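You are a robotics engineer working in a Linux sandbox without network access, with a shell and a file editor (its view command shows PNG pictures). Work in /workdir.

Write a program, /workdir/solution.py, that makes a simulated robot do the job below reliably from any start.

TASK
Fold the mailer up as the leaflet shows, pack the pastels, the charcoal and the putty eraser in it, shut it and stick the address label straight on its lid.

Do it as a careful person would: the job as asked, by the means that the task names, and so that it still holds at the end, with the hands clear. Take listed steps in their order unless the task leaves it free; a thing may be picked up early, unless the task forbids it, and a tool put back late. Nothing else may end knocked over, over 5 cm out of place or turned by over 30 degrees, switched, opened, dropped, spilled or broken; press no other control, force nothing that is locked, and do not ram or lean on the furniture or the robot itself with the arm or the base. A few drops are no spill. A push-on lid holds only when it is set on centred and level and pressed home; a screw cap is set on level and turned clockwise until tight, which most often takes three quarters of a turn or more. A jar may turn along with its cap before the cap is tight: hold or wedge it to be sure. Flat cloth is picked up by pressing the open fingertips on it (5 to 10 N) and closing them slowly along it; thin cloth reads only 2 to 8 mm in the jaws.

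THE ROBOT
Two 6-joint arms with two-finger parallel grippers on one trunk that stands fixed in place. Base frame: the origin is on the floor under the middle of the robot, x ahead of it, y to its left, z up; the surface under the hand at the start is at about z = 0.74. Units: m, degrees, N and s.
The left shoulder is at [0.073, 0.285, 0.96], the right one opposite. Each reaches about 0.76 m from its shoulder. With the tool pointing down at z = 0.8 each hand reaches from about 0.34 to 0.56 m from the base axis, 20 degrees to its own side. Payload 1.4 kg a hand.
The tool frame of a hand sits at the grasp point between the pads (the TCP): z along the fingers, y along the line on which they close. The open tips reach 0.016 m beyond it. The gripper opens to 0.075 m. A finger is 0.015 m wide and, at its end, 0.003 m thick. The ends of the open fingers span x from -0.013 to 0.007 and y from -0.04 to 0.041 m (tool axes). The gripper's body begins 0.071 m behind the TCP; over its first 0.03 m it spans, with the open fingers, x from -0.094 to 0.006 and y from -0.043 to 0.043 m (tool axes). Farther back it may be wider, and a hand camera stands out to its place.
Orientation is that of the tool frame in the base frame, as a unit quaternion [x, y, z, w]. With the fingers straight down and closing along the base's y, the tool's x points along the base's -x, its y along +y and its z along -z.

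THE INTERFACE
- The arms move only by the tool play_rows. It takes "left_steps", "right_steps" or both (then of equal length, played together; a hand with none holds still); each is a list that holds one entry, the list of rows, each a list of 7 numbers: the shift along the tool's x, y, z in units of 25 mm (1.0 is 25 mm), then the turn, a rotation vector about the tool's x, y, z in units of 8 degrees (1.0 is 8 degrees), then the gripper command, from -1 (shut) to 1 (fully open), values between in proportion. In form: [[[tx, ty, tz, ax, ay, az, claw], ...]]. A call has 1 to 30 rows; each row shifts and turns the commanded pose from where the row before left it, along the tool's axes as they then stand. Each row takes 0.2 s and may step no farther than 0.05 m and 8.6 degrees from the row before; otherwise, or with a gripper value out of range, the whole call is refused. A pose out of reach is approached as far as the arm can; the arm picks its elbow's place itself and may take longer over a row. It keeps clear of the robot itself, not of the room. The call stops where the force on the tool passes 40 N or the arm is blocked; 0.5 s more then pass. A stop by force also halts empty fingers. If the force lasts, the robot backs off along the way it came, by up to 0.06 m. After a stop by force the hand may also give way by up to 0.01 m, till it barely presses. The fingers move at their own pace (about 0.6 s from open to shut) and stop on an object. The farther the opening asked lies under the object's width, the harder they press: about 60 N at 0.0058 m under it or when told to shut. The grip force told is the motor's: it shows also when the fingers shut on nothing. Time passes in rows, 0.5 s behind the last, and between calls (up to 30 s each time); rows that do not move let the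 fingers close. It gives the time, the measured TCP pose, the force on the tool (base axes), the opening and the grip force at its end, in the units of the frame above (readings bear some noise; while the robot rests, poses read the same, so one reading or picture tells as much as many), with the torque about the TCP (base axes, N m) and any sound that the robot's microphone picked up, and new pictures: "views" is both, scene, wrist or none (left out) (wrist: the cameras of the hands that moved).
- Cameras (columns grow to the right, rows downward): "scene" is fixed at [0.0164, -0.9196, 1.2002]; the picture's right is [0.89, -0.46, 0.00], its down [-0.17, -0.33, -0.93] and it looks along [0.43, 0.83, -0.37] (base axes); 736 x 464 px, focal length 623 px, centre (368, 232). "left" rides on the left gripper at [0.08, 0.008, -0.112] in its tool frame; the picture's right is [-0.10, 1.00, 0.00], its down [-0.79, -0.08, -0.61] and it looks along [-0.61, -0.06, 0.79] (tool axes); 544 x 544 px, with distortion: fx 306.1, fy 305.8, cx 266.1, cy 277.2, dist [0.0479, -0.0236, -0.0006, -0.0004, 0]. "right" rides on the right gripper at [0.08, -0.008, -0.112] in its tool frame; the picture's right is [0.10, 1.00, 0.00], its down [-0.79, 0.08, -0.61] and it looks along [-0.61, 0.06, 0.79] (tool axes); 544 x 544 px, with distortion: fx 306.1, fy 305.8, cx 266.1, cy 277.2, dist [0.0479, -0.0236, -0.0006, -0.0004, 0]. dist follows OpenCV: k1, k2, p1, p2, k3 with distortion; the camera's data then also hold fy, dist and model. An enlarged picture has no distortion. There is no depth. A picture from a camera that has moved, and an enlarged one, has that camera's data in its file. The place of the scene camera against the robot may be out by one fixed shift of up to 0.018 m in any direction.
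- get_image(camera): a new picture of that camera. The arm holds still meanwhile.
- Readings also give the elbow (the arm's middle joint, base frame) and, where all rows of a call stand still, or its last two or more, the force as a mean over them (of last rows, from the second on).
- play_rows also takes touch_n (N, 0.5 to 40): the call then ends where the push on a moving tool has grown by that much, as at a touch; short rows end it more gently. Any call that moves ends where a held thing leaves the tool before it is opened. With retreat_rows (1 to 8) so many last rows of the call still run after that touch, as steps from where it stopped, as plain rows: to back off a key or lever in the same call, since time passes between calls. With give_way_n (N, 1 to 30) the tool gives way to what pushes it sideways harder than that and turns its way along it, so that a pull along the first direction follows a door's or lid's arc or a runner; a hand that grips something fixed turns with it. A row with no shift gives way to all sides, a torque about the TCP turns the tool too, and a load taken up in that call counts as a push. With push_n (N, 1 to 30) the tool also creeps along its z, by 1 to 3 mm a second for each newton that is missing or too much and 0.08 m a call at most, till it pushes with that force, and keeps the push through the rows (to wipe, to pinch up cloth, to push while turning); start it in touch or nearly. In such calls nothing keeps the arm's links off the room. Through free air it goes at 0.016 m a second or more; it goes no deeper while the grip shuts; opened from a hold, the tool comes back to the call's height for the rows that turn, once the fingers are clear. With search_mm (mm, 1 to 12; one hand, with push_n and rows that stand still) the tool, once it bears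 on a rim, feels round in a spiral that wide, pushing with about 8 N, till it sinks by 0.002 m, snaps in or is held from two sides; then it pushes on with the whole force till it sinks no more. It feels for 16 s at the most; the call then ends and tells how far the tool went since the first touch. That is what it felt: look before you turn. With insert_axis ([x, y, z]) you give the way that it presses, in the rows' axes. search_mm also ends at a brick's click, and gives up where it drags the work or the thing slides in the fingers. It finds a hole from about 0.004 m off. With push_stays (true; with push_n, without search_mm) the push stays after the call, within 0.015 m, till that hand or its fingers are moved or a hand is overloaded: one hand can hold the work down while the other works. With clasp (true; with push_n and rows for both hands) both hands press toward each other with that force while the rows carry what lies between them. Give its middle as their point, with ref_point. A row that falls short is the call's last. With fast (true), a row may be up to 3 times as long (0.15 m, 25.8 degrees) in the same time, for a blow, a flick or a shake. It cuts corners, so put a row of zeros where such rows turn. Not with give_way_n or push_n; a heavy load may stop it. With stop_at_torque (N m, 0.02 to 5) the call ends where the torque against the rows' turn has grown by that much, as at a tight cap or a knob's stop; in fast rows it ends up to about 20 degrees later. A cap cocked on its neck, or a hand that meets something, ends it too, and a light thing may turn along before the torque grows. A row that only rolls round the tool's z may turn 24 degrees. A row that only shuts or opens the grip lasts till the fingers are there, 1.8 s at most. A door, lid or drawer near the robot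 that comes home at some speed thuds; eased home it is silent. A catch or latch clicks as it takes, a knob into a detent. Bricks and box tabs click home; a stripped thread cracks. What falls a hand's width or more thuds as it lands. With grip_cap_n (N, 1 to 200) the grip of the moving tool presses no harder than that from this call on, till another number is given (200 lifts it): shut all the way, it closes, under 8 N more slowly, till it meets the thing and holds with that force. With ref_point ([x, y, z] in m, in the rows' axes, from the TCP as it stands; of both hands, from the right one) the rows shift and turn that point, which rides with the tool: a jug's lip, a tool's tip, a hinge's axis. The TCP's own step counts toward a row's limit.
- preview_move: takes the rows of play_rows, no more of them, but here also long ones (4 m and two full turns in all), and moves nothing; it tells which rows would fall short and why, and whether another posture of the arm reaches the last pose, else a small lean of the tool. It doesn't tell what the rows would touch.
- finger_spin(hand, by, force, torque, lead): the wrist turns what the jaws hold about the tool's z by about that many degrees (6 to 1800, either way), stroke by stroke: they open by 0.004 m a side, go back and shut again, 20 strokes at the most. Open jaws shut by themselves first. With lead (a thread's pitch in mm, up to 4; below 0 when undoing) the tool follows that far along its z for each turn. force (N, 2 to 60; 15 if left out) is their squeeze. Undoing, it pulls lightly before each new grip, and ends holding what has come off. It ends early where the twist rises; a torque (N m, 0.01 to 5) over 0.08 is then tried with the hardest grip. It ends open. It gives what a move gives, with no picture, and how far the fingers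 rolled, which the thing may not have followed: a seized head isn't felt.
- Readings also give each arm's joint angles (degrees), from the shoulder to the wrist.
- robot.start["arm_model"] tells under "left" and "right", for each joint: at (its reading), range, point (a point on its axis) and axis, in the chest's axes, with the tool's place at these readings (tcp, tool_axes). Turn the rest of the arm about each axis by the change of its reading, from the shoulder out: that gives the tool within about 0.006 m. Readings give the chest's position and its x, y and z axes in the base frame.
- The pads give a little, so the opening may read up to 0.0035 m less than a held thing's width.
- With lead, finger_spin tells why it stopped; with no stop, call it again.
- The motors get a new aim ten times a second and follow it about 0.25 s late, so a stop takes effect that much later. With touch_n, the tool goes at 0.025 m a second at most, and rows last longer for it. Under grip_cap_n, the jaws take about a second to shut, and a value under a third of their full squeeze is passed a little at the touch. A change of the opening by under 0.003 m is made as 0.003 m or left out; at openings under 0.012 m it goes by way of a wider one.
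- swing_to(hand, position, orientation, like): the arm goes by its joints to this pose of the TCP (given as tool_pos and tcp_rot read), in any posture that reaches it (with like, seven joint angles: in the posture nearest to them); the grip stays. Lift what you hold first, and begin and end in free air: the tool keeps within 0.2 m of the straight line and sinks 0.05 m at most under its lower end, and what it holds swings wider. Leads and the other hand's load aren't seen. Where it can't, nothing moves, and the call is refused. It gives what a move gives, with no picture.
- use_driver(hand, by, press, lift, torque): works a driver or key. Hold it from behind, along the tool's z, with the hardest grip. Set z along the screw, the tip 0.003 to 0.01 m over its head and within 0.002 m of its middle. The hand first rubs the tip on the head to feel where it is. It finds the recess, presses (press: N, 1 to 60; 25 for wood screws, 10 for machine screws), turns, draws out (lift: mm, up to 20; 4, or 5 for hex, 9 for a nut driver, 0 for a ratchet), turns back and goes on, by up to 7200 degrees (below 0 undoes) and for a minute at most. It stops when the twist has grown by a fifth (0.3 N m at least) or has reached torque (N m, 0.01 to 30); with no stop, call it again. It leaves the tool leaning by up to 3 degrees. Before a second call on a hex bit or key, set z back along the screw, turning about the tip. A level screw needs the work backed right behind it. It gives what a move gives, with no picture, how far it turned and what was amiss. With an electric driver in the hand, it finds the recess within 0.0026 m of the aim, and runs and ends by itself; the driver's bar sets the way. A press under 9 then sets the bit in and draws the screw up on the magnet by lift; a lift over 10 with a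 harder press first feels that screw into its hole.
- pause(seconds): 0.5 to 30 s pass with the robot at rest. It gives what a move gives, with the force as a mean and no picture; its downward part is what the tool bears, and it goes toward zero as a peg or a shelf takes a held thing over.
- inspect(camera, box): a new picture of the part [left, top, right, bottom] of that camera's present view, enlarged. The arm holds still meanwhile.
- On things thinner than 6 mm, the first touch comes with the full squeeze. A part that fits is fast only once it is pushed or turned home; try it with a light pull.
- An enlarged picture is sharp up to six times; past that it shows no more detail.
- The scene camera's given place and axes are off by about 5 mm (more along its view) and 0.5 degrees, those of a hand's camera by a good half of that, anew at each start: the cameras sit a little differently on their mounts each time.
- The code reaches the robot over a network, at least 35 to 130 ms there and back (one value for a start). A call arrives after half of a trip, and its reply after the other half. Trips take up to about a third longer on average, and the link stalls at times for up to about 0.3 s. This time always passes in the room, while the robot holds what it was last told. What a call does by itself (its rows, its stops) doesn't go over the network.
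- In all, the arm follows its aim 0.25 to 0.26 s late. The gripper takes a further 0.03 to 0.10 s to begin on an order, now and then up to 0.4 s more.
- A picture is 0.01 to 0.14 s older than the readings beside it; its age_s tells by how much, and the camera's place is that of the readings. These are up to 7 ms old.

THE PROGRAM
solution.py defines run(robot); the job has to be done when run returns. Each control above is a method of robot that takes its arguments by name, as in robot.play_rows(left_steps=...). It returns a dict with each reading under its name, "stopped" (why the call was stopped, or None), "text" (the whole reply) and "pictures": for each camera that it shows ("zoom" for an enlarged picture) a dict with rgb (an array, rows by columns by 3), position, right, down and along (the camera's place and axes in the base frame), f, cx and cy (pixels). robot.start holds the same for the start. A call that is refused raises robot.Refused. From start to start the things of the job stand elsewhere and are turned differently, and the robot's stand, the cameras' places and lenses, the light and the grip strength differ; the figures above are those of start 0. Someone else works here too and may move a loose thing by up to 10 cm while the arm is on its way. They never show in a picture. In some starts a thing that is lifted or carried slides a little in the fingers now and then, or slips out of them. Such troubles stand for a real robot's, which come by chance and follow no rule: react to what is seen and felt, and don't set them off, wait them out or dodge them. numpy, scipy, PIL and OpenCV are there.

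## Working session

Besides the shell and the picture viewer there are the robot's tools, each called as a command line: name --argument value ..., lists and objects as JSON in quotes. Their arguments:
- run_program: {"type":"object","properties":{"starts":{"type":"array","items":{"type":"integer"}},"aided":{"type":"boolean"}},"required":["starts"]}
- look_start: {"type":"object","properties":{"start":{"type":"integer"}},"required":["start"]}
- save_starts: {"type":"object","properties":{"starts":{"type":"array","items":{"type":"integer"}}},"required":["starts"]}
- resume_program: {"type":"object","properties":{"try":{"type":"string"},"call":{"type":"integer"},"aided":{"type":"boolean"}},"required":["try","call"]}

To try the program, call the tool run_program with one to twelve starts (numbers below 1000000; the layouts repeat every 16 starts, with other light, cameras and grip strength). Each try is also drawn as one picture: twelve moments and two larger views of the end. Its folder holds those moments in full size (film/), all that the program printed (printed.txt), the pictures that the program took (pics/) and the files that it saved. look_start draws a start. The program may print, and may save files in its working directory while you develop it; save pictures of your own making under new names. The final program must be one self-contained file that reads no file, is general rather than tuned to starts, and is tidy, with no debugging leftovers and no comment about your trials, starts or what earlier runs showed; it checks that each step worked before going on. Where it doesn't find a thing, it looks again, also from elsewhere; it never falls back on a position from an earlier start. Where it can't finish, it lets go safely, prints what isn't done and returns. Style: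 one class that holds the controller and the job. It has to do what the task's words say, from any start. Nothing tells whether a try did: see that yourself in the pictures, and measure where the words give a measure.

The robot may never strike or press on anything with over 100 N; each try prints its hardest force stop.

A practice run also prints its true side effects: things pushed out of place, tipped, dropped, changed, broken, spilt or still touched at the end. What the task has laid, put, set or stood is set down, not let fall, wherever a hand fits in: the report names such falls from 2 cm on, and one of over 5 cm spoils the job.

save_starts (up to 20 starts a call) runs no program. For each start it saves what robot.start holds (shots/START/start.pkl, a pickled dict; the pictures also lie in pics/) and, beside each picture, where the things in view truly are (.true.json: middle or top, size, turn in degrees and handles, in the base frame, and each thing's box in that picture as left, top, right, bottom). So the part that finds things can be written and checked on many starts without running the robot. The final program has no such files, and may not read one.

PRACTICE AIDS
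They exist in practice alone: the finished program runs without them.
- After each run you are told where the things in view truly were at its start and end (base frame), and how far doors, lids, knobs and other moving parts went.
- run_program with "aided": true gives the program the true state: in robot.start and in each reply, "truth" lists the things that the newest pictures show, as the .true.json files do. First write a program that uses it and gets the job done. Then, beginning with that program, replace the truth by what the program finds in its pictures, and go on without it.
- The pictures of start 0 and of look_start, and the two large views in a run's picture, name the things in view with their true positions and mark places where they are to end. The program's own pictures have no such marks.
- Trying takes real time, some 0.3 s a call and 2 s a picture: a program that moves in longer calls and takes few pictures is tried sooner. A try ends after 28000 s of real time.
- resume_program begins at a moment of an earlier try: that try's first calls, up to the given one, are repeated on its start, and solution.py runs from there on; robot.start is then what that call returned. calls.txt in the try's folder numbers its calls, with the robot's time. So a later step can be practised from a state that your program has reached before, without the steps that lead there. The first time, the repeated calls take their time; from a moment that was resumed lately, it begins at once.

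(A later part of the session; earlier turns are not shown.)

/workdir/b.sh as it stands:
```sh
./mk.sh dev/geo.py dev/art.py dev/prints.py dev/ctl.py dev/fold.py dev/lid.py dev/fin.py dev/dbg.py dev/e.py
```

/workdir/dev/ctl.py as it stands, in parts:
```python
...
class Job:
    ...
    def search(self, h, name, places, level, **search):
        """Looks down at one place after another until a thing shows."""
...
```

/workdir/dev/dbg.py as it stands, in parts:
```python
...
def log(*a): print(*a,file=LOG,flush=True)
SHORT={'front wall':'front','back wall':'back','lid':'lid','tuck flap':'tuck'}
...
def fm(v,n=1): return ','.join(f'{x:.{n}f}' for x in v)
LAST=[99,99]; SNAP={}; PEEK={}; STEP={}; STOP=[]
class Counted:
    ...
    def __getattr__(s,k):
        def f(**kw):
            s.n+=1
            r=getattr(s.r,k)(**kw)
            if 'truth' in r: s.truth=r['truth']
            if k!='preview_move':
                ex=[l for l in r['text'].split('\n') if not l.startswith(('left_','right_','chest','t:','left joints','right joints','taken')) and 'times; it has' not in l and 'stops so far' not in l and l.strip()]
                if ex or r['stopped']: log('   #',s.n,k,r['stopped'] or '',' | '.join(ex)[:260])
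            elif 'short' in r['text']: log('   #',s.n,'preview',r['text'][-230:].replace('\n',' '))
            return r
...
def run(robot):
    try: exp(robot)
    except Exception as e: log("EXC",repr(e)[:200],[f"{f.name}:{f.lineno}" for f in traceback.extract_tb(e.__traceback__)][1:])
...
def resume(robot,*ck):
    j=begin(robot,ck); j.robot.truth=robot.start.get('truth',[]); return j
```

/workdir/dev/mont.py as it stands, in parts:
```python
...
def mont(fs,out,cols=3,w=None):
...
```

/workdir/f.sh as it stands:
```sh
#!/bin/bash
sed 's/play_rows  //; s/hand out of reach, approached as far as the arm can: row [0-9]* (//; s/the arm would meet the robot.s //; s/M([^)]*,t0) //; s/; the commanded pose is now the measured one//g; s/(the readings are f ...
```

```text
truly, parts that move: mailer front wall turns from 90 (shut) to 0 (open) degrees: 0 at the start, 0 to 150.8 on the way, 89.4 at the end; mailer back wall turns from 90 (shut) to 0 (open) degrees: -0 at the start, -0 to 144 on the way, 91 at the end; mailer right outer wall turns from 90 (shut) to 0 (open) degrees: -0 at the start, -0 to 90.3 on the way, 89.6 at the end; mailer right inner wall turns from 90 (shut) to 0 (open) degrees: 0 at the start, 0 to 110.2 on the way, 90.6 at the end; mailer right front ear turns from 90 (shut) to 0 (open) degrees: -0 at the start, -43.4 to 141.6 on the way, 89.5 at the end; mailer right wall top turns from 90 (shut) to 0 (open) degrees: 0 at the start, -0.3 to 99.3 on the way, 88.8 at the end; mailer right back ear turns from 90 (shut) to 0 (open) degrees: 0 at the start, -18 to 137.8 on the way, 89.5 at the end; mailer left outer wall turns from 90 (shut) to 0 (open) degrees: -0 at the start, -0.9 to 90.3 on the way, 89.6 at the end
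The mailer is folded, packed, shut and labelled.

start 23: the program ran to its end; ended at 812 s after 346 calls; force stops 0; side effects: none; picture: runs/093_start23/film.png
truly, at the start (base frame, m): mailer middle [0.454, -0.063, 0.741], turned -57.0 degrees; pastels middle [0.541, -0.469, 0.757], turned -108.0 degrees; mailer inside top [0.458, -0.061, 0.743], turned -57.0 degrees; charcoal middle [0.471, -0.442, 0.756], turned -114.0 degrees; putty eraser middle [0.408, -0.429, 0.756], turned -103.0 degrees; label middle [0.448, 0.33, 0.815], turned -90.0 degrees; label feeder middle [0.474, 0.33, 0.777], turned -90.0 degrees; folded orange t-shirt middle [0.472, 0.535, 0.771], turned -89.0 degrees; folded orange t-shirt middle [0.481, 0.528, 0.75], turned -91.0 degrees; mailer right front ear middle [0.442, -0.215, 0.741], turned to -0.0 degrees (shut 90.0, open 0.0); mailer front wall middle [0.375, -0.114, 0.741], turned to 0.0 degrees (shut 90.0, open 0.0); mailer left inner wall middle [0.34, 0.115, 0.741], turned to 0.0 degrees (shut 90.0, open 0.0); mailer left wall top middle [0.361, 0.083, 0.741], turned to 0.0 degrees (shut 90.0, open 0.0); mailer right outer wall middle [0.527, -0.175, 0.741], turned to -0.0 degrees (shut 90.0, open 0.0); mailer left front ear middle [0.31, -0.011, 0.741], turned to -0.0 degrees (shut 90.0, open 0.0); picking board middle [0.48, -0.446, 0.744], turned -111.0 degrees
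truly, at the end (base frame, m): mailer middle [0.336, -0.024, 0.741], turned -90.0 degrees; pastels middle [0.541, -0.469, 0.757], turned -108.0 degrees; mailer inside top [0.34, -0.024, 0.743], turned -90.0 degrees; charcoal middle [0.471, -0.442, 0.756], turned -114.0 degrees; putty eraser middle [0.408, -0.429, 0.756], turned -103.0 degrees; label middle [0.448, 0.33, 0.815], turned -90.0 degrees; mailer right inner wall middle [0.336, -0.134, 0.815], turned to 69.5 degrees (shut 90.0, open 0.0); mailer right wall top middle [0.336, -0.167, 0.8], turned to 39.8 degrees (shut 90.0, open 0.0); mailer right lid wing middle [0.431, -0.137, 0.863], turned to -1.4 degrees (shut 90.0, open 0.0); mailer right front ear middle [0.3, -0.121, 0.778], turned to 86.3 degrees (shut 90.0, open 0.0); mailer right outer wall middle [0.336, -0.145, 0.769], turned to 51.0 degrees (shut 90.0, open 0.0); mailer right back ear middle [0.373, -0.121, 0.779], turned to 85.6 degrees (shut 90.0, open 0.0); mailer lid middle [0.431, -0.024, 0.863], turned to -18.9 degrees (shut 90.0, open 0.0); mailer front wall middle [0.274, -0.024, 0.777], turned to 85.5 degrees (shut 90.0, open 0.0); mailer tuck flap middle [0.472, -0.024, 0.942], turned to -0.9 degrees (shut 90.0, open 0.0); label feeder middle [0.474, 0.33, 0.777], turned -90.0 degrees
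truly, parts that move: mailer right front ear turns from 90 (shut) to 0 (open) degrees: -0 at the start, -53.5 to 144.4 on the way, 86.3 at the end; mailer front wall turns from 90 (shut) to 0 (open) degrees: 0 at the start, 0 to 153.6 on the way, 85.5 at the end; mailer left inner wall turns from 90 (shut) to 0 (open) degrees: 0 at the start, 0 to 0 on the way, -0 at the end; mailer left wall top turns from 90 (shut) to 0 (open) degrees: 0 at the start, 0 to 0.4 on the way, 0.3 at the end; mailer right outer wall turns from 90 (shut) to 0 (open) degrees: -0 at the start, -0 to 90.2 on the way, 51 at the end; mailer left front ear turns from 90 (shut) to 0 (open) degrees: -0 at the start, -53.5 to 144.2 on the way, 85.8 at the end; mailer right wall top turns from 90 (shut) to 0 (open) degrees: 0 at the start, 0 to 78.8 on the way, 39.8 at the end; mailer left outer wall turns from 90 (shut) to 0 (open) degrees: -0 at the start, -0.1 to 0.5 on the way, 0.2 at the end
Trouble: the right side's tabs haven't clicked home
Trouble: the right side's tabs haven't clicked home
Trouble: the right side's tabs haven't clicked home
Trouble: the right side's tabs haven't clicked home
Not done: roll in one side; roll in the other side; set the mailer ready; pack the charcoal; pack the pastels; pack the putty eraser; fold the tuck flap; fold the right wing; fold the left wing; shut the lid; lay the label on the lid; press the label on

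start 29: the program ran to its end; ended at 1353 s after 590 calls; force stops 0; side effects: none; picture: runs/093_start29/film.png
truly, at the start (base frame, m): mailer middle [0.376, 0.023, 0.741], turned -99.0 degrees; pastels middle [0.502, -0.299, 0.757], turned -73.0 degrees; mailer inside top [0.38, 0.023, 0.743], turned -99.0 degrees; charcoal middle [0.429, -0.317, 0.756], turned -79.0 degrees; putty eraser middle [0.369, -0.342, 0.756], turned -68.0 degrees; label middle [0.398, 0.38, 0.815], turned -90.0 degrees; mailer left front ear middle [0.303, 0.158, 0.741], turned to -0.0 degrees (shut 90.0, open 0.0); mailer front wall middle [0.283, 0.038, 0.741], turned to 0.0 degrees (shut 90.0, open 0.0); picking board middle [0.439, -0.315, 0.744], turned -76.0 degrees; mailer left outer wall middle [0.397, 0.156, 0.741], turned to -0.0 degrees (shut 90.0, open 0.0); mailer right inner wall middle [0.343, -0.185, 0.741], turned to 0.0 degrees (shut 90.0, open 0.0); mailer left wall top middle [0.403, 0.194, 0.741], turned to 0.0 degrees (shut 90.0, open 0.0); mailer right wall top middle [0.349, -0.147, 0.741], turned to 0.0 degrees (shut 90.0, open 0.0); mailer left inner wall middle [0.409, 0.232, 0.741], turned to 0.0 degrees (shut 90.0, open 0.0); mailer left back ear middle [0.487, 0.129, 0.741], turned to 0.0 degrees (shut 90.0, open 0.0); mailer back wall middle [0.469, 0.008, 0.741], turned to -0.0 degrees (shut 90.0, open 0.0)
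truly, at the end (base frame, m): label middle [0.384, 0.035, 0.812], turned -105.0 degrees; label feeder middle [0.424, 0.38, 0.777], turned -90.0 degrees; picking board middle [0.438, -0.315, 0.744], turned -76.0 degrees; mailer left wall top middle [0.405, 0.136, 0.813], turned to 87.1 degrees (shut 90.0, open 0.0); mailer left inner wall middle [0.404, 0.132, 0.778], turned to 92.4 degrees (shut 90.0, open 0.0); folded orange t-shirt middle [0.422, 0.585, 0.771], turned -89.0 degrees; mailer right wall top middle [0.363, -0.05, 0.813], turned to 88.2 degrees (shut 90.0, open 0.0); mailer front wall middle [0.326, 0.056, 0.777], turned to 89.4 degrees (shut 90.0, open 0.0); mailer lid middle [0.384, 0.043, 0.81], turned to 91.3 degrees (shut 90.0, open 0.0); folded orange t-shirt middle [0.431, 0.578, 0.75], turned -91.0 degrees; mailer right outer wall middle [0.362, -0.053, 0.777], turned to 89.6 degrees (shut 90.0, open 0.0); mailer right lid wing middle [0.366, -0.043, 0.784], turned to 89.2 degrees (shut 90.0, open 0.0); mailer back wall middle [0.441, 0.03, 0.777], turned to 91.0 degrees (shut 90.0, open 0.0); mailer leaflet middle [0.679, -0.335, 0.873], turned -90.0 degrees
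truly, parts that move: mailer left front ear turns from 90 (shut) to 0 (open) degrees: -0 at the start, -52.3 to 145.3 on the way, 89.5 at the end; mailer front wall turns from 90 (shut) to 0 (open) degrees: 0 at the start, 0 to 153.2 on the way, 89.4 at the end; mailer left outer wall turns from 90 (shut) to 0 (open) degrees: -0 at the start, -0.4 to 90.3 on the way, 89.6 at the end; mailer right inner wall turns from 90 (shut) to 0 (open) degrees: 0 at the start, 0 to 109.4 on the way, 91.2 at the end; mailer left wall top turns from 90 (shut) to 0 (open) degrees: 0 at the start, -0.2 to 99.1 on the way, 87.1 at the end; mailer right wall top turns from 90 (shut) to 0 (open) degrees: 0 at the start, 0 to 99.2 on the way, 88.2 at the end; mailer left inner wall turns from 90 (shut) to 0 (open) degrees: 0 at the start, 0 to 108.7 on the way, 92.4 at the end; mailer left back ear turns from 90 (shut) to 0 (open) degrees: 0 at the start, -12.7 to 141.5 on the way, 89.5 at the end
Trouble: the right side's tabs haven't clicked home
The mailer is folded, packed, shut and labelled.

start 30: the program ran to its end; ended at 1438 s after 628 calls; force stops 0; side effects: none; picture: runs/093_start30/film.png
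truly, at the start (base frame, m): mailer middle [0.439, 0.079, 0.741], turned -71.0 degrees; pastels middle [0.515, -0.298, 0.757], turned -102.0 degrees; mailer inside top [0.443, 0.08, 0.743], turned -71.0 degrees; charcoal middle [0.442, -0.278, 0.756], turned -108.0 degrees; putty eraser middle [0.378, -0.271, 0.756], turned -97.0 degrees; label middle [0.448, 0.43, 0.815], turned -90.0 degrees; mailer left front ear middle [0.311, 0.162, 0.741], turned to -0.0 degrees (shut 90.0, open 0.0); mailer front wall middle [0.35, 0.047, 0.741], turned to 0.0 degrees (shut 90.0, open 0.0); mailer left outer wall middle [0.395, 0.205, 0.741], turned to -0.0 degrees (shut 90.0, open 0.0); mailer left wall top middle [0.382, 0.242, 0.741], turned to 0.0 degrees (shut 90.0, open 0.0); mailer left inner wall middle [0.369, 0.278, 0.741], turned to 0.0 degrees (shut 90.0, open 0.0); mailer left back ear middle [0.487, 0.224, 0.741], turned to 0.0 degrees (shut 90.0, open 0.0); mailer right front ear middle [0.391, -0.067, 0.741], turned to -0.0 degrees (shut 90.0, open 0.0); mailer back wall middle [0.528, 0.11, 0.741], turned to -0.0 degrees (shut 90.0, open 0.0); mailer right outer wall middle [0.483, -0.048, 0.741], turned to -0.0 degrees (shut 90.0, open 0.0); mailer right wall top middle [0.496, -0.084, 0.741], turned to 0.0 degrees (shut 90.0, open 0.0)
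truly, at the end (base frame, m): label middle [0.394, 0.041, 0.812], turned -104.0 degrees; picking board middle [0.452, -0.282, 0.744], turned -105.0 degrees; label feeder middle [0.474, 0.43, 0.777], turned -90.0 degrees; mailer left wall top middle [0.414, 0.131, 0.813], turned to 86.0 degrees (shut 90.0, open 0.0); mailer left inner wall middle [0.413, 0.128, 0.778], turned to 93.4 degrees (shut 90.0, open 0.0); mailer right wall top middle [0.367, -0.053, 0.813], turned to 89.6 degrees (shut 90.0, open 0.0); mailer right outer wall middle [0.366, -0.056, 0.777], turned to 89.6 degrees (shut 90.0, open 0.0); mailer front wall middle [0.333, 0.054, 0.777], turned to 89.4 degrees (shut 90.0, open 0.0); mailer lid middle [0.391, 0.039, 0.81], turned to 91.5 degrees (shut 90.0, open 0.0); mailer right lid wing middle [0.371, -0.046, 0.784], turned to 89.2 degrees (shut 90.0, open 0.0); folded orange t-shirt middle [0.472, 0.635, 0.771], turned -89.0 degrees; mailer back wall middle [0.447, 0.025, 0.777], turned to 90.8 degrees (shut 90.0, open 0.0); folded orange t-shirt middle [0.481, 0.628, 0.75], turned -91.0 degrees; mailer leaflet middle [0.729, -0.285, 0.873], turned -90.0 degrees
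truly, parts that move: mailer left front ear turns from 90 (shut) to 0 (open) degrees: -0 at the start, -57.7 to 149.3 on the way, 89.5 at the end; mailer front wall turns from 90 (shut) to 0 (open) degrees: 0 at the start, 0 to 154.8 on the way, 89.4 at the end; mailer left outer wall turns from 90 (shut) to 0 (open) degrees: -0 at the start, -0.8 to 90 on the way, 89.6 at the end; mailer left wall top turns from 90 (shut) to 0 (open) degrees: 0 at the start, -0.8 to 96.6 on the way, 86 at the end; mailer left inner wall turns from 90 (shut) to 0 (open) degrees: 0 at the start, 0 to 109.2 on the way, 93.4 at the end; mailer left back ear turns from 90 (shut) to 0 (open) degrees: 0 at the start, -12.1 to 138.2 on the way, 89.5 at the end; mailer right front ear turns from 90 (shut) to 0 (open) degrees: -0 at the start, -57.7 to 140.7 on the way, 89.5 at the end; mailer back wall turns from 90 (shut) to 0 (open) degrees: -0 at the start, -0 to 146.9 on the way, 90.8 at the end
Trouble: the label isn't seen on the lid
The mailer is folded, packed, shut and labelled.
```

```bash
cd /workdir; cat > s.sh <<'EOF'
#!/bin/bash
for d in runs/$1_*; do echo "== $d: $(tail -1 $d/printed.txt | cut -c1-70)"; awk '/=====/{s=$2} /TROUBLE|EXC|on lid/{print "  ["s"] "$0}' $d/log.txt | sed 's/, .require:[0-9]*.//' | ./f.sh 190; done
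EOF
chmod +x s.sh; ./s.sh 093
```

```text
== runs/093_start1: The mailer is folded, packed, shut and labelled.
  [17] 572 on lid [11.051  3.054] 3.0000000000000004
== runs/093_start10: Trouble: an arm fell short of its aim
  [13] 433 TROUBLE the lid's right wing isn't folded in ['fold_wing:1598']
  [13] 452 TROUBLE the lid's right wing isn't folded in ['fold_wing:1598']
  [16] 541 TROUBLE an arm fell short of its aim ['stick_label:1838', 'take_label:1784', 'move:811', 'after_halt:829']
  [16] 557 TROUBLE an arm fell short of its aim ['stick_label:1838', 'take_label:1784', 'move:814', 'move:811', 'after_halt:829']
  [16] 573 TROUBLE an arm fell short of its aim ['stick_label:1838', 'take_label:1784', 'move:814', 'move:811', 'after_halt:829']
  [16] 588 TROUBLE an arm fell short of its aim ['stick_label:1838', 'take_label:1784', 'move:811', 'after_halt:829']
  [16] EXC SystemError('troubles') ['exp:2055', 'run:1931', 'attempt:1898', 'tried:1893', 'troubled:1974']
== runs/093_start12: Not done: pack the putty eraser; fold the tuck flap; fold the right wi
  [11] 419 TROUBLE the putty eraser isn't where it was seen ['pack:1730', 'pick:1713']
  [11] 439 TROUBLE the putty eraser isn't where it was seen ['pack:1730', 'pick:1713']
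  [11] 459 TROUBLE the putty eraser isn't where it was seen ['pack:1730', 'pick:1713']
  [11] 479 TROUBLE the putty eraser isn't where it was seen ['pack:1730', 'pick:1713']
== runs/093_start15: Trouble: the label can't be found
  [11] 406 TROUBLE the putty eraser isn't where it was seen ['pack:1730', 'pick:1713']
  [11] 429 TROUBLE the putty eraser isn't in the fingers ['pack:1737', 'check_hold:1735']
  [11] 430 TROUBLE stopped in row 7 (right hand): the force on the tool passed its limit at 40 N  ['let_go:1871', 'move:811', 'after_halt:824']
  [16] 576 TROUBLE the label isn't in the fingers ['stick_label:1839', 'lay_label:1808']
  [16] 601 TROUBLE the label can't be found ['stick_label:1838', 'take_label:1782', 'find_label:1770', 'search:939']
  [16] 620 TROUBLE the label can't be found ['stick_label:1838', 'take_label:1782', 'find_label:1770', 'search:939']
  [16] EXC SystemError('troubles') ['exp:2055', 'run:1931', 'attempt:1898', 'tried:1893', 'troubled:1974']
== runs/093_start19: The mailer is folded, packed, shut and labelled.
  [17] 568 on lid [12.026  3.   ] 1.5000000000000002
== runs/093_start23: Not done: roll in one side; roll in the other side; set the mailer rea
  [6] 236 TROUBLE the right side's tabs haven't clicked home ['side:1519']
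  [6] 266 TROUBLE the right side's tabs haven't clicked home ['side:1519']
  [6] 296 TROUBLE the right side's tabs haven't clicked home ['side:1519']
  [6] 340 TROUBLE the right side's tabs haven't clicked home ['side:1519']
== runs/093_start29: The mailer is folded, packed, shut and labelled.
  [7] 283 TROUBLE the right side's tabs haven't clicked home ['side:1519']
  [17] 589 on lid [11.  4.] -3.445286308207062e-15
== runs/093_start30: The mailer is folded, packed, shut and labelled.
  [17] 565 TROUBLE the label isn't seen on the lid ['press_label:1852']
  [17] 627 on lid [8.999 4.044] 2.500000000000001
== runs/093_start4: The mailer is folded, packed, shut and labelled.
  [2] 62 TROUBLE stopped in row 1 (left hand): the force on the tool passed its limit at 40 N  ['front_wall:1290', 'pry:1085', 'jaws:860', 'move:811', 'after_halt:824']
  [17] 593 on lid [10.  4.] 2.4999999999999987
== runs/093_start5: The mailer is folded, packed, shut and labelled.
  [17] 586 on lid [6. 2.] 1.5000000000000004
== runs/093_start8: The mailer is folded, packed, shut and labelled.
  [17] 553 on lid [16. -0.] 1.0000000000000002
== runs/093_start9: The mailer is folded, packed, shut and labelled.
  [17] 588 on lid [11.516  5.232] 3.000000000000003
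```

```bash
cd /workdir; for s in 10 15 5; do echo == $s; awk '/===== 16/{f=1} /===== 17/{f=0} f' runs/093_start$s/log.txt | head -24 | ./f.sh 230; done; grep -hE "label off|slip \[" runs/093*/log.txt | tr '\n' ' '
```

```text
== 10
===== 16 lay the label on the lid call 520 t 1341.5 04:57:36
522 SEE r 0.89/190 mv 1.4,-0.4,-0.2 err -2,-4,-0 
534 SEE r 0.72/279 mv -5.1,-1.3,-0.3 err -0,-1,-0 
536 SEE r 0.74/276 mv 1.5,-2.3,-0.1 err 1,-4,-0 
537 SIGHT label -0.09 451,47,-137 true 298,330,815,-90,0
539 SIGHT label 0.91 294,330,-90 true 298,330,815,-90,0
   # 541 left row 1: body; short by 0.012 m and 0.0 degrees)
541 TROUBLE an arm fell short of its aim ['stick_label:1838', 'take_label:1784', 'move:811', 'after_halt:829', 'require:693']
549 SEE r 0.77/324 mv -1.4,3.7,0.0 err 0,0,-0 
551 SEE r 0.73/274 mv 1.7,-3.4,0.0 err 2,-3,-0 
552 SIGHT label -0.09 451,46,-137 true 298,330,815,-90,0
554 SIGHT label 0.92 294,330,-90 true 298,330,815,-90,0
   # 556 left row 1: body; short by 0.008 m and 0.0 degrees)
   # 557 left row 1: body; short by 0.012 m and 0.0 degrees)
557 TROUBLE an arm fell short of its aim ['stick_label:1838', 'take_label:1784', 'move:814', 'move:811', 'after_halt:829', 'require:693']
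565 SEE r 0.77/323 mv -1.4,2.9,0.0 err 0,-0,-0 
567 SEE r 0.79/276 mv -0.7,-3.0,-0.2 err -0,-3,-1 
568 SIGHT label -0.09 451,48,-138 true 298,330,815,-90,0
570 SIGHT label 0.91 294,330,-91 true 298,330,815,-90,0
   # 572 left row 1: body; short by 0.006 m and 0.0 degrees)
   # 573 left row 1: body; short by 0.012 m and 0.0 degrees)
573 TROUBLE an arm fell short of its aim ['stick_label:1838', 'take_label:1784', 'move:814', 'move:811', 'after_halt:829', 'require:693']
581 SEE r 0.77/329 mv 0.4,3.2,0.2 err 0,-0,-0 
583 SEE r 0.72/276 mv 1.2,-3.3,-0.0 err 1,-4,-0 
== 15
===== 16 lay the label on the lid call 544 t 1306.8 04:54:50
546 SEE r 0.89/189 mv 2.9,1.7,-0.0 err -1,-8,1 topR=86(90) innerR=93(90)
558 SEE r 0.73/288 mv -3.4,-4.0,0.3 err 0,-7,0 topR=86(90) innerR=93(90)
560 SEE r 0.79/278 mv 0.5,-2.8,-0.1 err 1,-10,0 topR=86(90) innerR=93(90)
561 SIGHT label -0.10 447,47,-137 true 298,380,815,-90,0
563 SIGHT label 0.90 286,380,-90 true 298,380,815,-90,0
566 label off [-1.7    1.416  1.106]
568 at label l p -306.7,-201.3,75.2 d -1,4,1 F 2,-1,2 g50 
570 label pinched l p -302.6,-201.2,92.0 d -5,0,-6 F -6,-5,6 g3 
   # 571 play_rows stopped in row 7 (left hand): the held thing left the tool stopped in row 7 (left hand): the held thing left the tool
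576 TROUBLE the label isn't in the fingers ['stick_label:1839', 'lay_label:1808', 'require:693']
586 SEE r 0.79/324 mv -0.1,3.5,0.2 err 1,-7,0 topR=86(90) innerR=93(90)
588 SEE r 0.71/276 mv -2.2,-3.6,-0.2 err -1,-10,0 topR=86(90) innerR=93(90)
589 SIGHT label -0.14 377,90,-98 true 340,343,918,-178,88
591 SIGHT label 0.60 465,405,-88 true 371,347,815,162,180
593 SIGHT label 0.41 341,337,-108 true 371,347,815,162,180
595 SIGHT label 0.57 490,383,-88 true 371,347,815,162,180
597 SIGHT label 0.24 475,361,-119 true 371,347,815,162,180
599 SIGHT label 0.43 343,353,-108 true 371,347,815,162,180
601 SIGHT label 0.42 350,372,-110 true 371,347,815,162,180
601 TROUBLE the label can't be found ['stick_label:1838', 'take_label:1782', 'find_label:1770', 'search:939']
605 SEE r 0.78/326 mv 2.1,3.2,0.3 err 1,-7,0 topR=86(90) innerR=93(90)
607 SEE r 0.73/275 mv 2.0,-2.7,-0.2 err 3,-10,0 topR=86(90) innerR=93(90)
608 SIGHT label -0.10 448,45,-137 true 371,347,815,162,180
== 5
===== 16 lay the label on the lid call 488 t 1196.5 04:53:38
490 SEE r 0.91/182 mv 1.3,-0.3,-0.1 err 3,0,-0 topR=86(89)
502 SEE r 0.77/282 mv -1.0,-1.5,0.4 err 3,3,-1 topR=86(89)
504 SEE r 0.67/273 mv -5.0,-2.8,-0.3 err -2,1,-1 topR=86(89)
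505 SIGHT label -0.15 379,87,-97 true 298,380,815,-90,0
507 SIGHT label 0.88 302,376,-91 true 298,380,815,-90,0
510 label off [-3.712  2.295  2.03 ]
512 at label l p -305.3,-187.1,76.5 d -0,3,1 F 1,-1,3 g50 
514 label pinched l p -303.7,-183.2,93.5 d -2,-3,-6 F -3,-3,4 g0 
518 slip [-4.575  4.246  2.71 ] -0.11186779766535458
520 laid l p 11.7,-30.5,90.6 d -0,3,1 F -1,0,3 g0 
496 label off [-2.337 -1.745  1.722] 504 slip [0.567 1.564 1.078] 1.6472506535868083 566 label off [-1.7    1.416  1.106] 488 label off [-2.47  -1.79   1.682] 499 slip [-0.553  0.937  0.996] 0.6154748244232577 512 label off [-2.571  1.028  2.645] 521 slip [-5.164  2.559  3.042] 2.643007335961123 489 label off [-2.327 -1.4    1.262] 497 slip [2.748 3.264 1.61 ] 3.698952654811306 517 label off [-3.396 -1.187  1.296] 525 slip [-3.005  0.708  1.455] 2.585892471516981 510 label off [-3.712  2.295  2.03 ] 518 slip [-4.575  4.246  2.71 ] -0.11186779766535458 476 label off [-3.712  0.825  2.584] 485 slip [-1.658  0.173  1.554] 2.453996626702192 511 label off [-1.934 -1.527  2.376] 520 slip [-5.221  5.075  2.824] 5.325070539528241 
```

```bash
cd /workdir && awk '/===== 6/{f=1} /TROUBLE/{n++} n<2&&f' runs/093_start23/log.txt | sed -n '14,200p' | ./f.sh 150
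```

```text
202 pinned r p 177.7,-13.7,-5.6 d 24,-21,-10 F -5,-1,26 g73 
203 lifted r p 175.8,-13.5,-3.9 d 19,-23,-8 F -1,-1,26 g71 innerR=7
204 pried r p 172.5,-10.9,-2.9 d -22,-18,-17 F 5,2,24 g64 back=89 bearR=90 innerR=39 lid=-27 topR=2
205 held r p 199.9,-5.4,21.5 d -19,-17,-21 F 6,2,23 g64 innerR=40 topR=1
209 SEE r 0.97/164 mv 1.0,-3.4,-0.1 err 8,-0,-0 innerR=20 bearL=0(-10)
212 behind r p 214.9,-8.6,5.9 d -2,2,1 F 1,-3,1 g74 bearR=86 fearR=86 innerR=19
214 raised r p 190.1,-8.4,88.7 d -2,1,1 F -0,0,2 g50 innerR=22 outerR=33 topR=1
216 inserted r p 152.1,-25.3,38.7 d 0,3,0 F 1,-0,3 g36 innerR=24 outerR=31
218 pinched r p 155.7,-20.4,37.5 d -3,2,2 F 5,-5,6 g2 back=90 innerR=6 lid=-29 topR=20
219 creased r p 140.6,-17.2,141.9 d -0,-3,3 F -0,1,-2 g50 back=91 innerR=18 lid=-29 outerR=33 topR=41 wingR=-2
221 forked r p 81.1,-5.9,17.1 d 2,-1,-1 F 3,-4,2 g32 bearR=90 fearR=89 innerR=80 outerR=89 topR=79 wingL=1
222 squeezed r p 92.0,-6.6,15.9 d 3,-2,-1 F -2,2,8 g8 innerR=111 outerR=90 topR=69
224 slid r p 94.1,-9.6,11.8 d 12,-17,-9 F 2,-2,26 g8 
229 pressed r p 96.4,-4.9,68.7 d -7,-18,-12 F -1,-1,26 g0 bearR=87 fearR=88 innerR=73 outerR=50 topR=45
233 pressed r p 94.5,-5.5,69.3 d -5,-18,-13 F -1,-0,24 g0 innerR=74
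236 SEE r 0.84/268 mv -1.3,1.0,-0.6 err 7,-0,-1 lid=-25(-29) outerR=50 topR=14(43) innerR=92(64) bearL=0(-10)
236 TROUBLE the right side's tabs haven't clicked home ['side:1519', 'require:693']
239 SEE r 0.86/256 mv 0.0,-0.5,0.1 err 7,0,-1 back=89 lid=-26(-29) outerR=51 topR=12(43) innerR=96(64) bearL=0(-10)
241 SEE r 0.83/257 mv -0.1,-0.0,-0.0 err 7,0,-1 back=88 lid=-26(-29) topR=12(43) innerR=95(64) bearL=0(-10)
244 slid home l p -75.0,79.7,122.1 d -2,0,-3 F -1,-8,-0 g2 back=81 innerR=64 lid=-20 topR=43
245 rehomed l p -78.9,63.0,119.8 d -13,5,-18 F 0,2,9 g2 back=90 lid=-28
247 SEE r 0.73/297 mv -0.8,-20.4,0.0 err 6,-1,-2 back=89 lid=-25(-28) topR=12(43) innerR=94(64) bearL=0(-10)
251 forked r p 83.3,-9.2,15.9 d 0,0,1 F 2,-3,2 g32 back=91 bearR=90 fearR=89 front=84 innerR=94 lid=-29 outerR=89 topR=66 wingL=-0
252 squeezed r p 94.3,-9.3,14.2 d 1,1,1 F -2,2,1 g8 innerR=111 outerR=90 topR=69
254 slid r p 95.5,-10.7,10.7 d 11,-15,-8 F 1,-2,23 g9 innerR=110
259 pressed r p 93.8,-4.9,69.2 d -4,-18,-12 F -0,-1,23 g0 bearR=87 fearR=93 innerR=74 lid=-28 outerR=53 topR=44
263 pressed r p 90.9,-6.8,68.7 d -1,-15,-12 F -1,0,24 g0 fearR=94 innerR=77 topR=42
266 SEE r 0.88/254 mv 0.7,1.1,1.4 err 8,0,-0 lid=-25(-28) outerR=51 topR=13(42) innerR=92(66) bearL=0(-10)
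```

```bash
cd /workdir && cat > dev/sides.py <<'EOF'
import re,sys,glob
for d in sum((sorted(glob.glob(f'/workdir/runs/{a}*')) for a in sys.argv[1:]),[]):
    A={}; out=''; err=''
    for l in open(d+'/log.txt'):
        if ' SEE ' in l:
            m=re.search(r'err (\S+)',l); err=m and m[1]; continue
        if l.startswith('   #'):
            if 'click' in l and out: out+=' CLICK'
            continue
        for k,v in re.findall(r'(\w+)=(-?\d+)',l): A[k]=int(v)
        m=re.match(r'(\d+) (creased|forked|squeezed|slid|pressed) ([lr]) p (\S+) d (\S+) F (\S+) (g\d+)',l)
        if m and 'wing' not in l[:0]:
            t=m[3].upper(); p=[float(x) for x in m[4].split(',')]
            if m[2]=='forked':
                if out: print(out)
                out=f"{d[-3:].strip('rt'):>3}{t} e{err.split(',')[0]:>2} f{A['front']} b{A['back']} |"
            if out and m[2]!='creased' and not (m[2]=='squeezed' and p[2]>50): out+=f" {m[2][:2]} {abs(p[0]):.0f},{p[2]:.0f} {m[7]} {A.get('outer'+t)}/{A.get('top'+t)}/{A.get('inner'+t)} |"
    print(out)
EOF
python3 dev/sides.py 093 | cut -c1-150
```

```text
  1L e-2 f84 b91 | fo 81,18 g32 89/85/74 | sq 92,17 g8 90/68/112 | sl 92,11 g9 90/74/106 | CLICK pr 94,69 g0 90/86/94 |
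  1R e 0 f87 b91 | fo 82,21 g32 90/99/57 | sq 93,20 g9 90/72/108 | CLICK sl 94,11 g9 90/80/100 | pr 97,68 g0 90/90/90 |
 10L e-1 f86 b88 | fo 80,18 g31 90/99/59 | sq 90,17 g8 90/71/109 | CLICK sl 92,11 g9 90/81/99 | pr 97,68 g0 90/88/92 |
 10R e 0 f87 b89 | fo 82,20 g31 90/99/58 | sq 93,19 g8 90/72/108 | CLICK sl 94,13 g9 90/80/100 | pr 97,68 g0 90/90/91 |
 12L e 3 f86 b90 | fo 80,17 g32 90/99/59 | sq 91,16 g9 90/72/108 | CLICK sl 92,10 g9 90/80/100 | pr 96,69 g0 90/87/93 |
 12R e 5 f87 b90 | fo 81,18 g32 90/99/58 | sq 92,17 g9 90/74/106 | CLICK sl 93,10 g9 90/80/100 | pr 97,67 g0 90/90/90 |
 15L e-1 f85 b88 | fo 80,19 g32 90/93/64 | sq 91,18 g9 90/72/108 | CLICK sl 92,12 g9 90/81/99 | pr 97,69 g0 90/85/94 |
 15R e 1 f87 b89 | fo 82,19 g32 90/99/58 | sq 92,17 g8 90/72/108 | CLICK sl 93,10 g9 90/81/99 | pr 97,67 g0 90/90/90 |
 19L e-5 f84 b90 | fo 82,18 g30 89/92/68 | sq 91,18 g8 90/68/112 | CLICK sl 92,12 g10 90/81/99 | pr 94,70 g0 90/87/93 |
 19R e-5 f87 b90 | fo 83,20 g31 90/99/58 | sq 93,19 g8 90/70/110 | CLICK sl 95,11 g9 90/81/100 | pr 96,67 g0 90/90/90 |
 23R e 8 f83 b91 | fo 81,17 g32 89/79/80 | sq 92,16 g8 90/69/111 | sl 94,12 g8 90/69/111 | pr 96,69 g0 50/45/73 | pr 94,69 g0 50/45/74 |
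 23R e 6 f84 b91 | fo 83,16 g32 89/66/94 | sq 94,14 g8 90/69/111 | sl 96,11 g9 90/69/110 | pr 94,69 g0 53/44/74 | pr 91,69 g0 53/42/77 |
 23R e 6 f85 b91 | fo 84,17 g31 90/64/95 | sq 95,16 g8 90/64/115 | sl 96,11 g9 90/69/111 | pr 93,68 g0 55/41/77 | pr 92,69 g0 52/40/78 |
 23R e 6 f85 b91 | fo 83,16 g30 89/64/97 | sq 94,15 g8 90/64/116 | sl 95,12 g9 90/68/112 | pr 94,69 g0 54/42/76 | pr 91,69 g0 52/40/79 |
 29L e-0 f86 b87 | fo 81,18 g30 90/99/60 | sq 92,16 g9 90/72/109 | CLICK sl 94,12 g9 90/81/99 | pr 96,70 g0 90/87/92 |
 29R e 1 f86 b89 | fo 82,19 g31 90/99/58 | sq 87,19 g20 90/80/88 | sl 91,15 g19 89/80/88 | pr 97,68 g0 47/61/58 | pr 96,69 g0 45/60/60 |
 29R e 1 f86 b89 | fo 83,20 g32 89/85/73 | sq 93,18 g8 90/71/109 | CLICK sl 96,14 g9 90/80/100 | pr 95,68 g0 90/89/91 |
 30L e-9 f85 b89 | fo 82,18 g32 90/97/61 | sq 92,17 g8 90/71/109 | CLICK sl 93,11 g9 90/81/100 | pr 96,69 g0 90/87/93 |
 30R e-6 f86 b89 | fo 83,18 g31 90/99/59 | sq 93,17 g8 90/70/110 | CLICK sl 94,9 g9 90/81/100 | pr 98,66 g0 90/90/90 |
  4L e 2 f85 b88 | fo 80,18 g32 90/96/62 | sq 91,18 g8 90/70/110 | CLICK sl 92,12 g9 90/81/99 | pr 96,69 g0 90/88/92 |
  4R e 4 f87 b89 | fo 81,20 g32 90/99/57 | sq 93,19 g8 90/69/111 | CLICK sl 96,12 g9 90/81/100 | pr 98,67 g0 90/90/90 |
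  5L e 3 f84 b90 | fo 81,18 g32 90/82/77 | sq 92,17 g8 90/68/112 | sl 92,12 g9 90/80/101 | CLICK pr 97,69 g0 90/84/95 |
  5R e 4 f87 b89 | fo 83,19 g32 90/99/58 | sq 94,18 g9 90/74/106 | sl 97,13 g9 90/74/106 | CLICK pr 98,68 g0 90/90/90 |
  8L e 1 f86 b89 | fo 83,16 g32 90/98/61 | sq 92,15 g8 90/74/106 | CLICK sl 92,10 g9 90/80/100 | pr 95,69 g0 90/89/91 |
  8R e 2 f87 b89 | fo 82,20 g31 90/99/58 | sq 93,18 g8 90/68/112 | CLICK sl 94,11 g9 90/81/100 | pr 97,68 g0 90/90/90 |
  9L e-0 f85 b91 | fo 82,17 g32 89/90/71 | sq 91,16 g8 90/68/112 | CLICK sl 92,10 g9 90/80/100 | pr 96,69 g0 90/89/92 |
  9R e 1 f87 b91 | fo 82,17 g30 90/99/60 | sq 94,16 g8 90/70/110 | CLICK sl 95,8 g9 90/81/100 | pr 98,67 g0 90/90/91 |
```

```bash
cd /workdir && cat dev/track.py; python3 - <<'EOF'
import re,glob
for d in sorted(glob.glob('/workdir/runs/093*')):
    out=[]; st=0
    for l in open(d+'/log.txt'):
        if '=====' in l: st=int(l.split()[1]); out.append(f'[{st}]') if 2<=st<=6 else 0
        if st>6 or 'forked' in l: break
        m=re.search(r'front=(\d+)(?:\((\d+)\))?',l)
        if m and int(m[2] or m[1])>50: out.append(l.split()[1][:4]+(m[2] or m[1]))
    print(d[-2:],' '.join(out))
EOF
```

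```text
"track.py 'regex of note' 'angle names' runs... : true angles at these notes"
import sys,re
pat,names=sys.argv[1],sys.argv[2].split()
for r in sys.argv[3:]:
    A={};out=[];step=0
    for l in open(r+'/log.txt'):
        if l.startswith('====='): step=int(l.split()[1]); continue
        if ' SEE ' in l:
            for k,a,t in re.findall(r'(\w+)=(-?\d+)(?:\((-?\d+)\))?',l): A[k]=t or a
            continue
        A.update(re.findall(r'(\w+)=(-?\d+)',l))
        m=re.match(r'\d+ ('+pat+r') ([lr]) p ',l)
        if m: out.append(f"{step}{m[1][0]}:"+','.join(A.get(n,A.get(n+m[2].upper(),'0')) for n in names))
    print(r[5:].replace('start',''),*out)
t1 [2] fold154 let92 SEE92 [3] pinc89 [4] clam87 SEE86 [5] clam88 has84 [6]
10 [2] fold156 let94 SEE93 [3] pinc90 clam87 [4] pinc89 clam88 [5] [6]
12 [2] fold155 let93 SEE92 [3] pinc89 clam87 [4] pinc89 clam88 [5] [6]
15 [2] fold153 let92 SEE91 [3] pinc89 clam87 [4] pinc89 clam87 [5] [6]
19 [2] fold151 let90 SEE90 [3] pinc88 clam90 [4] pinc89 clam86 [5] clam89 [6]
23 [2] fold154 let92 SEE92 [3] pinc89 clam87 [4] pinc88 clam86 [5] clam88 prie88 down88 has83 [6]
29 [2] fold153 let92 SEE91 [3] pinc89 clam87 [4] pinc88 clam86 SEE86 [5] clam89 bent88 [6]
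30 [2] fold155 let93 SEE92 [3] pinc89 clam87 [4] pinc88 clam87 [5] clam88 SEE85 has85 [6]
t4 [2] fold154 let93 SEE92 [3] pinc89 clam86 [4] pinc89 clam87 [5] held88 [6]
t5 [2] fold153 let92 SEE91 [3] pinc89 [4] clam87 [5] has84 [6]
t8 [2] fold152 let91 SEE91 [3] pinc88 clam91 [4] pinc90 clam87 SEE87 [5] clam88 [6]
t9 [2] fold154 let92 SEE92 [3] pinc89 clam88 [4] pinc89 clam87 [5] clam88 bent86 [6]
```

```bash
cd /workdir && awk '/===== 3/{f=1} /===== 6/{f=0} f' runs/093_start23/log.txt | ./f.sh 130; grep -n "def crease_moment" -A6 dev/*.py | head -12
```

```text
===== 3 fold in one front ear call 83 t 195.7 04:21:04
87 pinched r p 45.7,-58.7,48.3 d -1,-1,-1 F 0,3,8 g2 front=89
89 clamped r p 47.8,-65.1,44.8 d 17,-12,-11 F 0,-2,23 g2 front=87
91 SEE l 0.92/355 mv -1.3,-4.1,-0.5 err 8,-1,-1 fearL=-29
93 behind l p -116.4,-108.3,25.5 d 1,3,-0 F -2,-2,2 g0 
94 miss -3 l p -66.2,-34.1,28.5 d 2,-4,2 F -1,3,-1 g0 fearL=142
95 bent l p -66.1,-34.5,28.6 d 2,-4,2 F -1,-1,0 g0 fearL=144
97 let go l p -133.5,-25.5,80.7 d -3,-2,2 F 1,-0,-2 g0 fearL=86
100 SEE l 0.89/341 mv 0.2,-0.9,-0.0 err 8,-2,-2 fearL=87
===== 4 fold in the other front ear call 100 t 246.8 04:22:36
107 pinched l p -46.0,-60.0,49.3 d 1,0,-2 F -0,-0,2 g2 front=88
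109 clamped l p -48.9,-63.4,45.5 d -14,-11,-12 F -0,-1,24 g2 front=86
111 SEE r 0.92/301 mv 1.7,0.1,-0.3 err 9,0,-1 fearR=-29
113 behind r p 115.8,-109.1,25.1 d -1,2,-0 F 2,-3,2 g0 
114 miss -4 r p 65.3,-34.6,28.5 d -2,-4,2 F 1,6,-1 g0 fearR=144
115 bent r p 65.1,-34.8,28.5 d -2,-3,2 F -0,4,-2 g0 
117 let go r p 138.4,-22.7,78.7 d -3,-6,4 F -1,-0,-2 g0 fearR=86
120 SEE r 0.88/321 mv 0.0,-0.3,-0.2 err 9,1,-1 fearR=88
===== 5 fold up the back wall call 120 t 306.3 04:24:25
123 clamped l p -45.9,-57.2,46.8 d -17,-13,-12 F -3,-2,24 g2 front=88
127 SEE r 0.71/129 mv 3.8,5.5,-0.8 err 8,1,-1 
130 down r p 109.5,129.1,-6.5 d -9,10,-14 F 1,-9,23 g74 
132 pinned r p 109.6,55.5,-4.7 d -9,10,-17 F -4,-1,26 g72 
133 lifted r p 109.5,53.4,-4.9 d -7,-2,-13 F -1,1,25 g71 back=7 bearR=1
134 pried r p 106.5,48.7,-8.0 d 8,-42,-21 F -0,3,14 g54 front=88
138 SEE r 0.76/119 mv -0.1,-0.3,-0.8 err 7,1,-1 back=8
141 down r p 109.2,128.2,-6.5 d -9,11,-13 F 1,-7,23 g73 back=6 fearR=85 front=88
143 pinned r p 109.9,54.5,-5.0 d -9,12,-17 F -3,1,27 g72 
144 lifted r p 110.6,53.1,-4.6 d -7,-1,-13 F -2,2,25 g71 back=13
145 pried r p 107.9,52.5,-5.7 d 7,-45,-22 F 2,6,16 g64 back=44
146 held r p 108.0,82.3,14.9 d 7,-41,-28 F 1,6,16 g64 
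151 SEE r 0.77/229 mv 0.3,-1.6,0.2 err 7,1,-1 back=13
155 behind r p 117.4,129.9,5.1 d -1,0,-2 F -1,-1,3 g0 back=14 bearR=0 lid=-2
156 hooked -1 r p 114.1,51.3,56.6 d 22,-49,-56 F 1,1,18 g0 back=101 bearR=6
161 SEE l 0.81/178 mv 4.0,-5.5,-0.4 err 10,-4,-1 back=101 lid=-2 bearR=0(7)
164 pinched l p -77.0,38.2,126.9 d 1,-1,-2 F -0,-0,1 g2 M(0.37,-0.027,0.742,-92.0,t1) wingL=-1
168 has it l p -78.4,29.3,120.8 d -14,-27,-21 F -2,-1,14 g2 back=106 front=83 lid=-10
170 bent l p -79.1,-20.8,91.7 d -19,-28,-24 F -1,-0,10 g2 back=145 bearL=-22 lid=-41
171 propped l p -77.8,65.0,119.0 d -14,3,-18 F -0,-4,7 g2 back=102 bearL=-10 lid=-37 wingL=1
dev/geo.py:171:def crease_moment(name, angle, rest=0.0):
dev/geo.py-172-    """What it takes (N m) to bend a crease from where it rests to this angle."""
dev/geo.py-173-    give = angle - rest
dev/geo.py-174-    return PANELS[name].stiffness * np.sign(give) * min(abs(give), max(20, abs(angle) / 2))
dev/geo.py-175-
dev/geo.py-176-
dev/geo.py-177-def grip_on(panel, point, along, camera):
```

```bash
cd /workdir && python3 - <<'EOF'
s=open('dev/dbg.py').read()
s=s.replace("LAST=[99,99];","WATCH={}; LAST=[99,99];")
s=s.replace("""            if k!='preview_move':
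""","""            for t in s.truth:
                n=SHORT.get(t['name'][7:])
                if n in WATCH and 'now' in t and abs(t['now']-WATCH[n])>0.9:
                    WATCH[n]=t['now']; log('   ~',s.n,n,t['now'],'<'.join(f.name for f in traceback.extract_stack()[::-1][2:5]))
            if k!='preview_move':
""",1)
open('dev/dbg.py','w').write(s)
EOF
cat > dev/e.py <<'EOF'
def exp(robot):
    j=resume(robot,'093_start23','3'); LAST[:]=6,2; WATCH['front']=0
    j.run(3)
EOF
./b.sh
```

```text
built
```

resume_program --try "093_start23" --call 83 --aided true

```text
start 23: the program ran to its end; ended at 417 s after 78 calls; force stops 0; side effects: kit mailer lid is still touched; kit mailer left dust is still touched; picture: runs/094_start23/film.png
truly, at the start (base frame, m): mailer middle [0.454, -0.063, 0.741], turned -57.0 degrees; pastels middle [0.541, -0.469, 0.757], turned -108.0 degrees; mailer inside top [0.458, -0.061, 0.743], turned -57.0 degrees; charcoal middle [0.471, -0.442, 0.756], turned -114.0 degrees; putty eraser middle [0.408, -0.429, 0.756], turned -103.0 degrees; label middle [0.448, 0.33, 0.815], turned -90.0 degrees; label feeder middle [0.474, 0.33, 0.777], turned -90.0 degrees; folded orange t-shirt middle [0.472, 0.535, 0.771], turned -89.0 degrees; folded orange t-shirt middle [0.481, 0.528, 0.75], turned -91.0 degrees; mailer right front ear middle [0.442, -0.215, 0.741], turned to -0.0 degrees (shut 90.0, open 0.0); mailer front wall middle [0.375, -0.114, 0.741], turned to 0.0 degrees (shut 90.0, open 0.0); mailer left inner wall middle [0.34, 0.115, 0.741], turned to 0.0 degrees (shut 90.0, open 0.0); mailer left wall top middle [0.361, 0.083, 0.741], turned to 0.0 degrees (shut 90.0, open 0.0); mailer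 right outer wall middle [0.527, -0.175, 0.741], turned to -0.0 degrees (shut 90.0, open 0.0); mailer left front ear middle [0.31, -0.011, 0.741], turned to -0.0 degrees (shut 90.0, open 0.0); picking board middle [0.48, -0.446, 0.744], turned -111.0 degrees
truly, at the end (base frame, m): mailer middle [0.362, -0.025, 0.741], turned -90.0 degrees; pastels middle [0.541, -0.469, 0.757], turned -108.0 degrees; mailer inside top [0.366, -0.025, 0.743], turned -90.0 degrees; charcoal middle [0.471, -0.442, 0.756], turned -114.0 degrees; putty eraser middle [0.408, -0.429, 0.756], turned -103.0 degrees; label middle [0.448, 0.33, 0.815], turned -90.0 degrees; mailer left lid wing middle [0.438, 0.089, 0.864], turned to 1.0 degrees (shut 90.0, open 0.0); mailer lid middle [0.438, -0.025, 0.864], turned to -32.1 degrees (shut 90.0, open 0.0); mailer left back ear middle [0.422, 0.096, 0.776], turned to -11.1 degrees (shut 90.0, open 0.0); mailer tuck flap middle [0.477, -0.025, 0.944], turned to -0.1 degrees (shut 90.0, open 0.0); mailer back wall middle [0.417, -0.025, 0.777], turned to 96.2 degrees (shut 90.0, open 0.0); mailer left front ear middle [0.326, 0.072, 0.778], turned to 84.8 degrees (shut 90.0, open 0.0); mailer left outer wall middle [0.362, 0.109, 0.742], turned to 0.0 degrees (shut 90.0, open 0.0); mailer left wall top middle [0.362, 0.148, 0.742], turned to 0.3 degrees (shut 90.0, open 0.0); mailer front wall middle [0.299, -0.025, 0.777], turned to 84.2 degrees (shut 90.0, open 0.0); mailer left inner wall middle [0.362, 0.186, 0.742], turned to -0.0 degrees (shut 90.0, open 0.0)
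truly, parts that move: mailer right front ear turns from 90 (shut) to 0 (open) degrees: -0 at the start, -53.5 to 143.6 on the way, 85.1 at the end; mailer front wall turns from 90 (shut) to 0 (open) degrees: 0 at the start, 0 to 153.6 on the way, 84.2 at the end; mailer left inner wall turns from 90 (shut) to 0 (open) degrees: 0 at the start, 0 to 0 on the way, -0 at the end; mailer left wall top turns from 90 (shut) to 0 (open) degrees: 0 at the start, 0 to 0.4 on the way, 0.3 at the end; mailer right outer wall turns from 90 (shut) to 0 (open) degrees: -0 at the start, -0.4 to 0.9 on the way, -0.4 at the end; mailer left front ear turns from 90 (shut) to 0 (open) degrees: -0 at the start, -53.5 to 142.4 on the way, 84.8 at the end; mailer right wall top turns from 90 (shut) to 0 (open) degrees: 0 at the start, 0 to 0.4 on the way, 0.4 at the end; mailer left outer wall turns from 90 (shut) to 0 (open) degrees: -0 at the start, -0 to 0.1 on the way, 0 at the end
```

```bash
cd /workdir; grep -E '~|=====|has it' runs/094*/log.txt | ./f.sh 100
```

```text
===== 3 fold in one front ear call 83 t 195.7 05:05:29
   ~ 85 front 91.8 glide<pinch<clamp
   ~ 87 front 88.7 turning<turning<pinch
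   ~ 89 front 86.9 turning<turning<clamp
===== 4 fold in the other front ear call 100 t 246.3 05:07:13
   ~ 107 front 88.1 turning<turning<pinch
   ~ 109 front 86.6 turning<turning<clamp
===== 5 fold up the back wall call 120 t 305.2 05:09:02
   ~ 122 front 85.5 settle<clamp<back_wall
   ~ 123 front 87.5 turning<turning<clamp
   ~ 147 front 84.2 withdraw<release<catch_lid
158 has it l p -77.2,29.5,118.5 d -15,-27,-19 F -1,2,12 g2 back=107 front=84 lid=-11
===== 6 roll in one side call 161 t 416.8 05:12:46
```

```bash
cd /workdir; cat > dev/pic.py <<'EOF'
"pic.py run call... : montage of the pictures taken at these get_image calls"
import sys,glob,re,os
sys.path.insert(0,'/workdir/dev'); from mont import mont
d=glob.glob(f'/workdir/runs/{sys.argv[1]}')[0]
calls=[int(l.split()[0].strip(':.')) for l in open(d+'/calls.txt') if 'get_image' in l]
fs=sorted((f for f in glob.glob(d+'/pics/*.png') if not os.path.basename(f).startswith('000')),key=lambda f:int(os.path.basename(f).split('_')[0]))
m=dict(zip(calls[::-1],fs[::-1])); sel=[m[min(m,key=lambda k:abs(k-int(c)))] for c in sys.argv[2:]]; print(len(calls),len(fs),sel)
mont(sel,'/workdir/v/m.png',3,400)
EOF
python3 dev/pic.py 093_start15 566 576 591
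```

```text
100 100 ['/workdir/runs/093_start15/pics/621_left.png', '/workdir/runs/093_start15/pics/631_right.png', '/workdir/runs/093_start15/pics/647_left.png']
```

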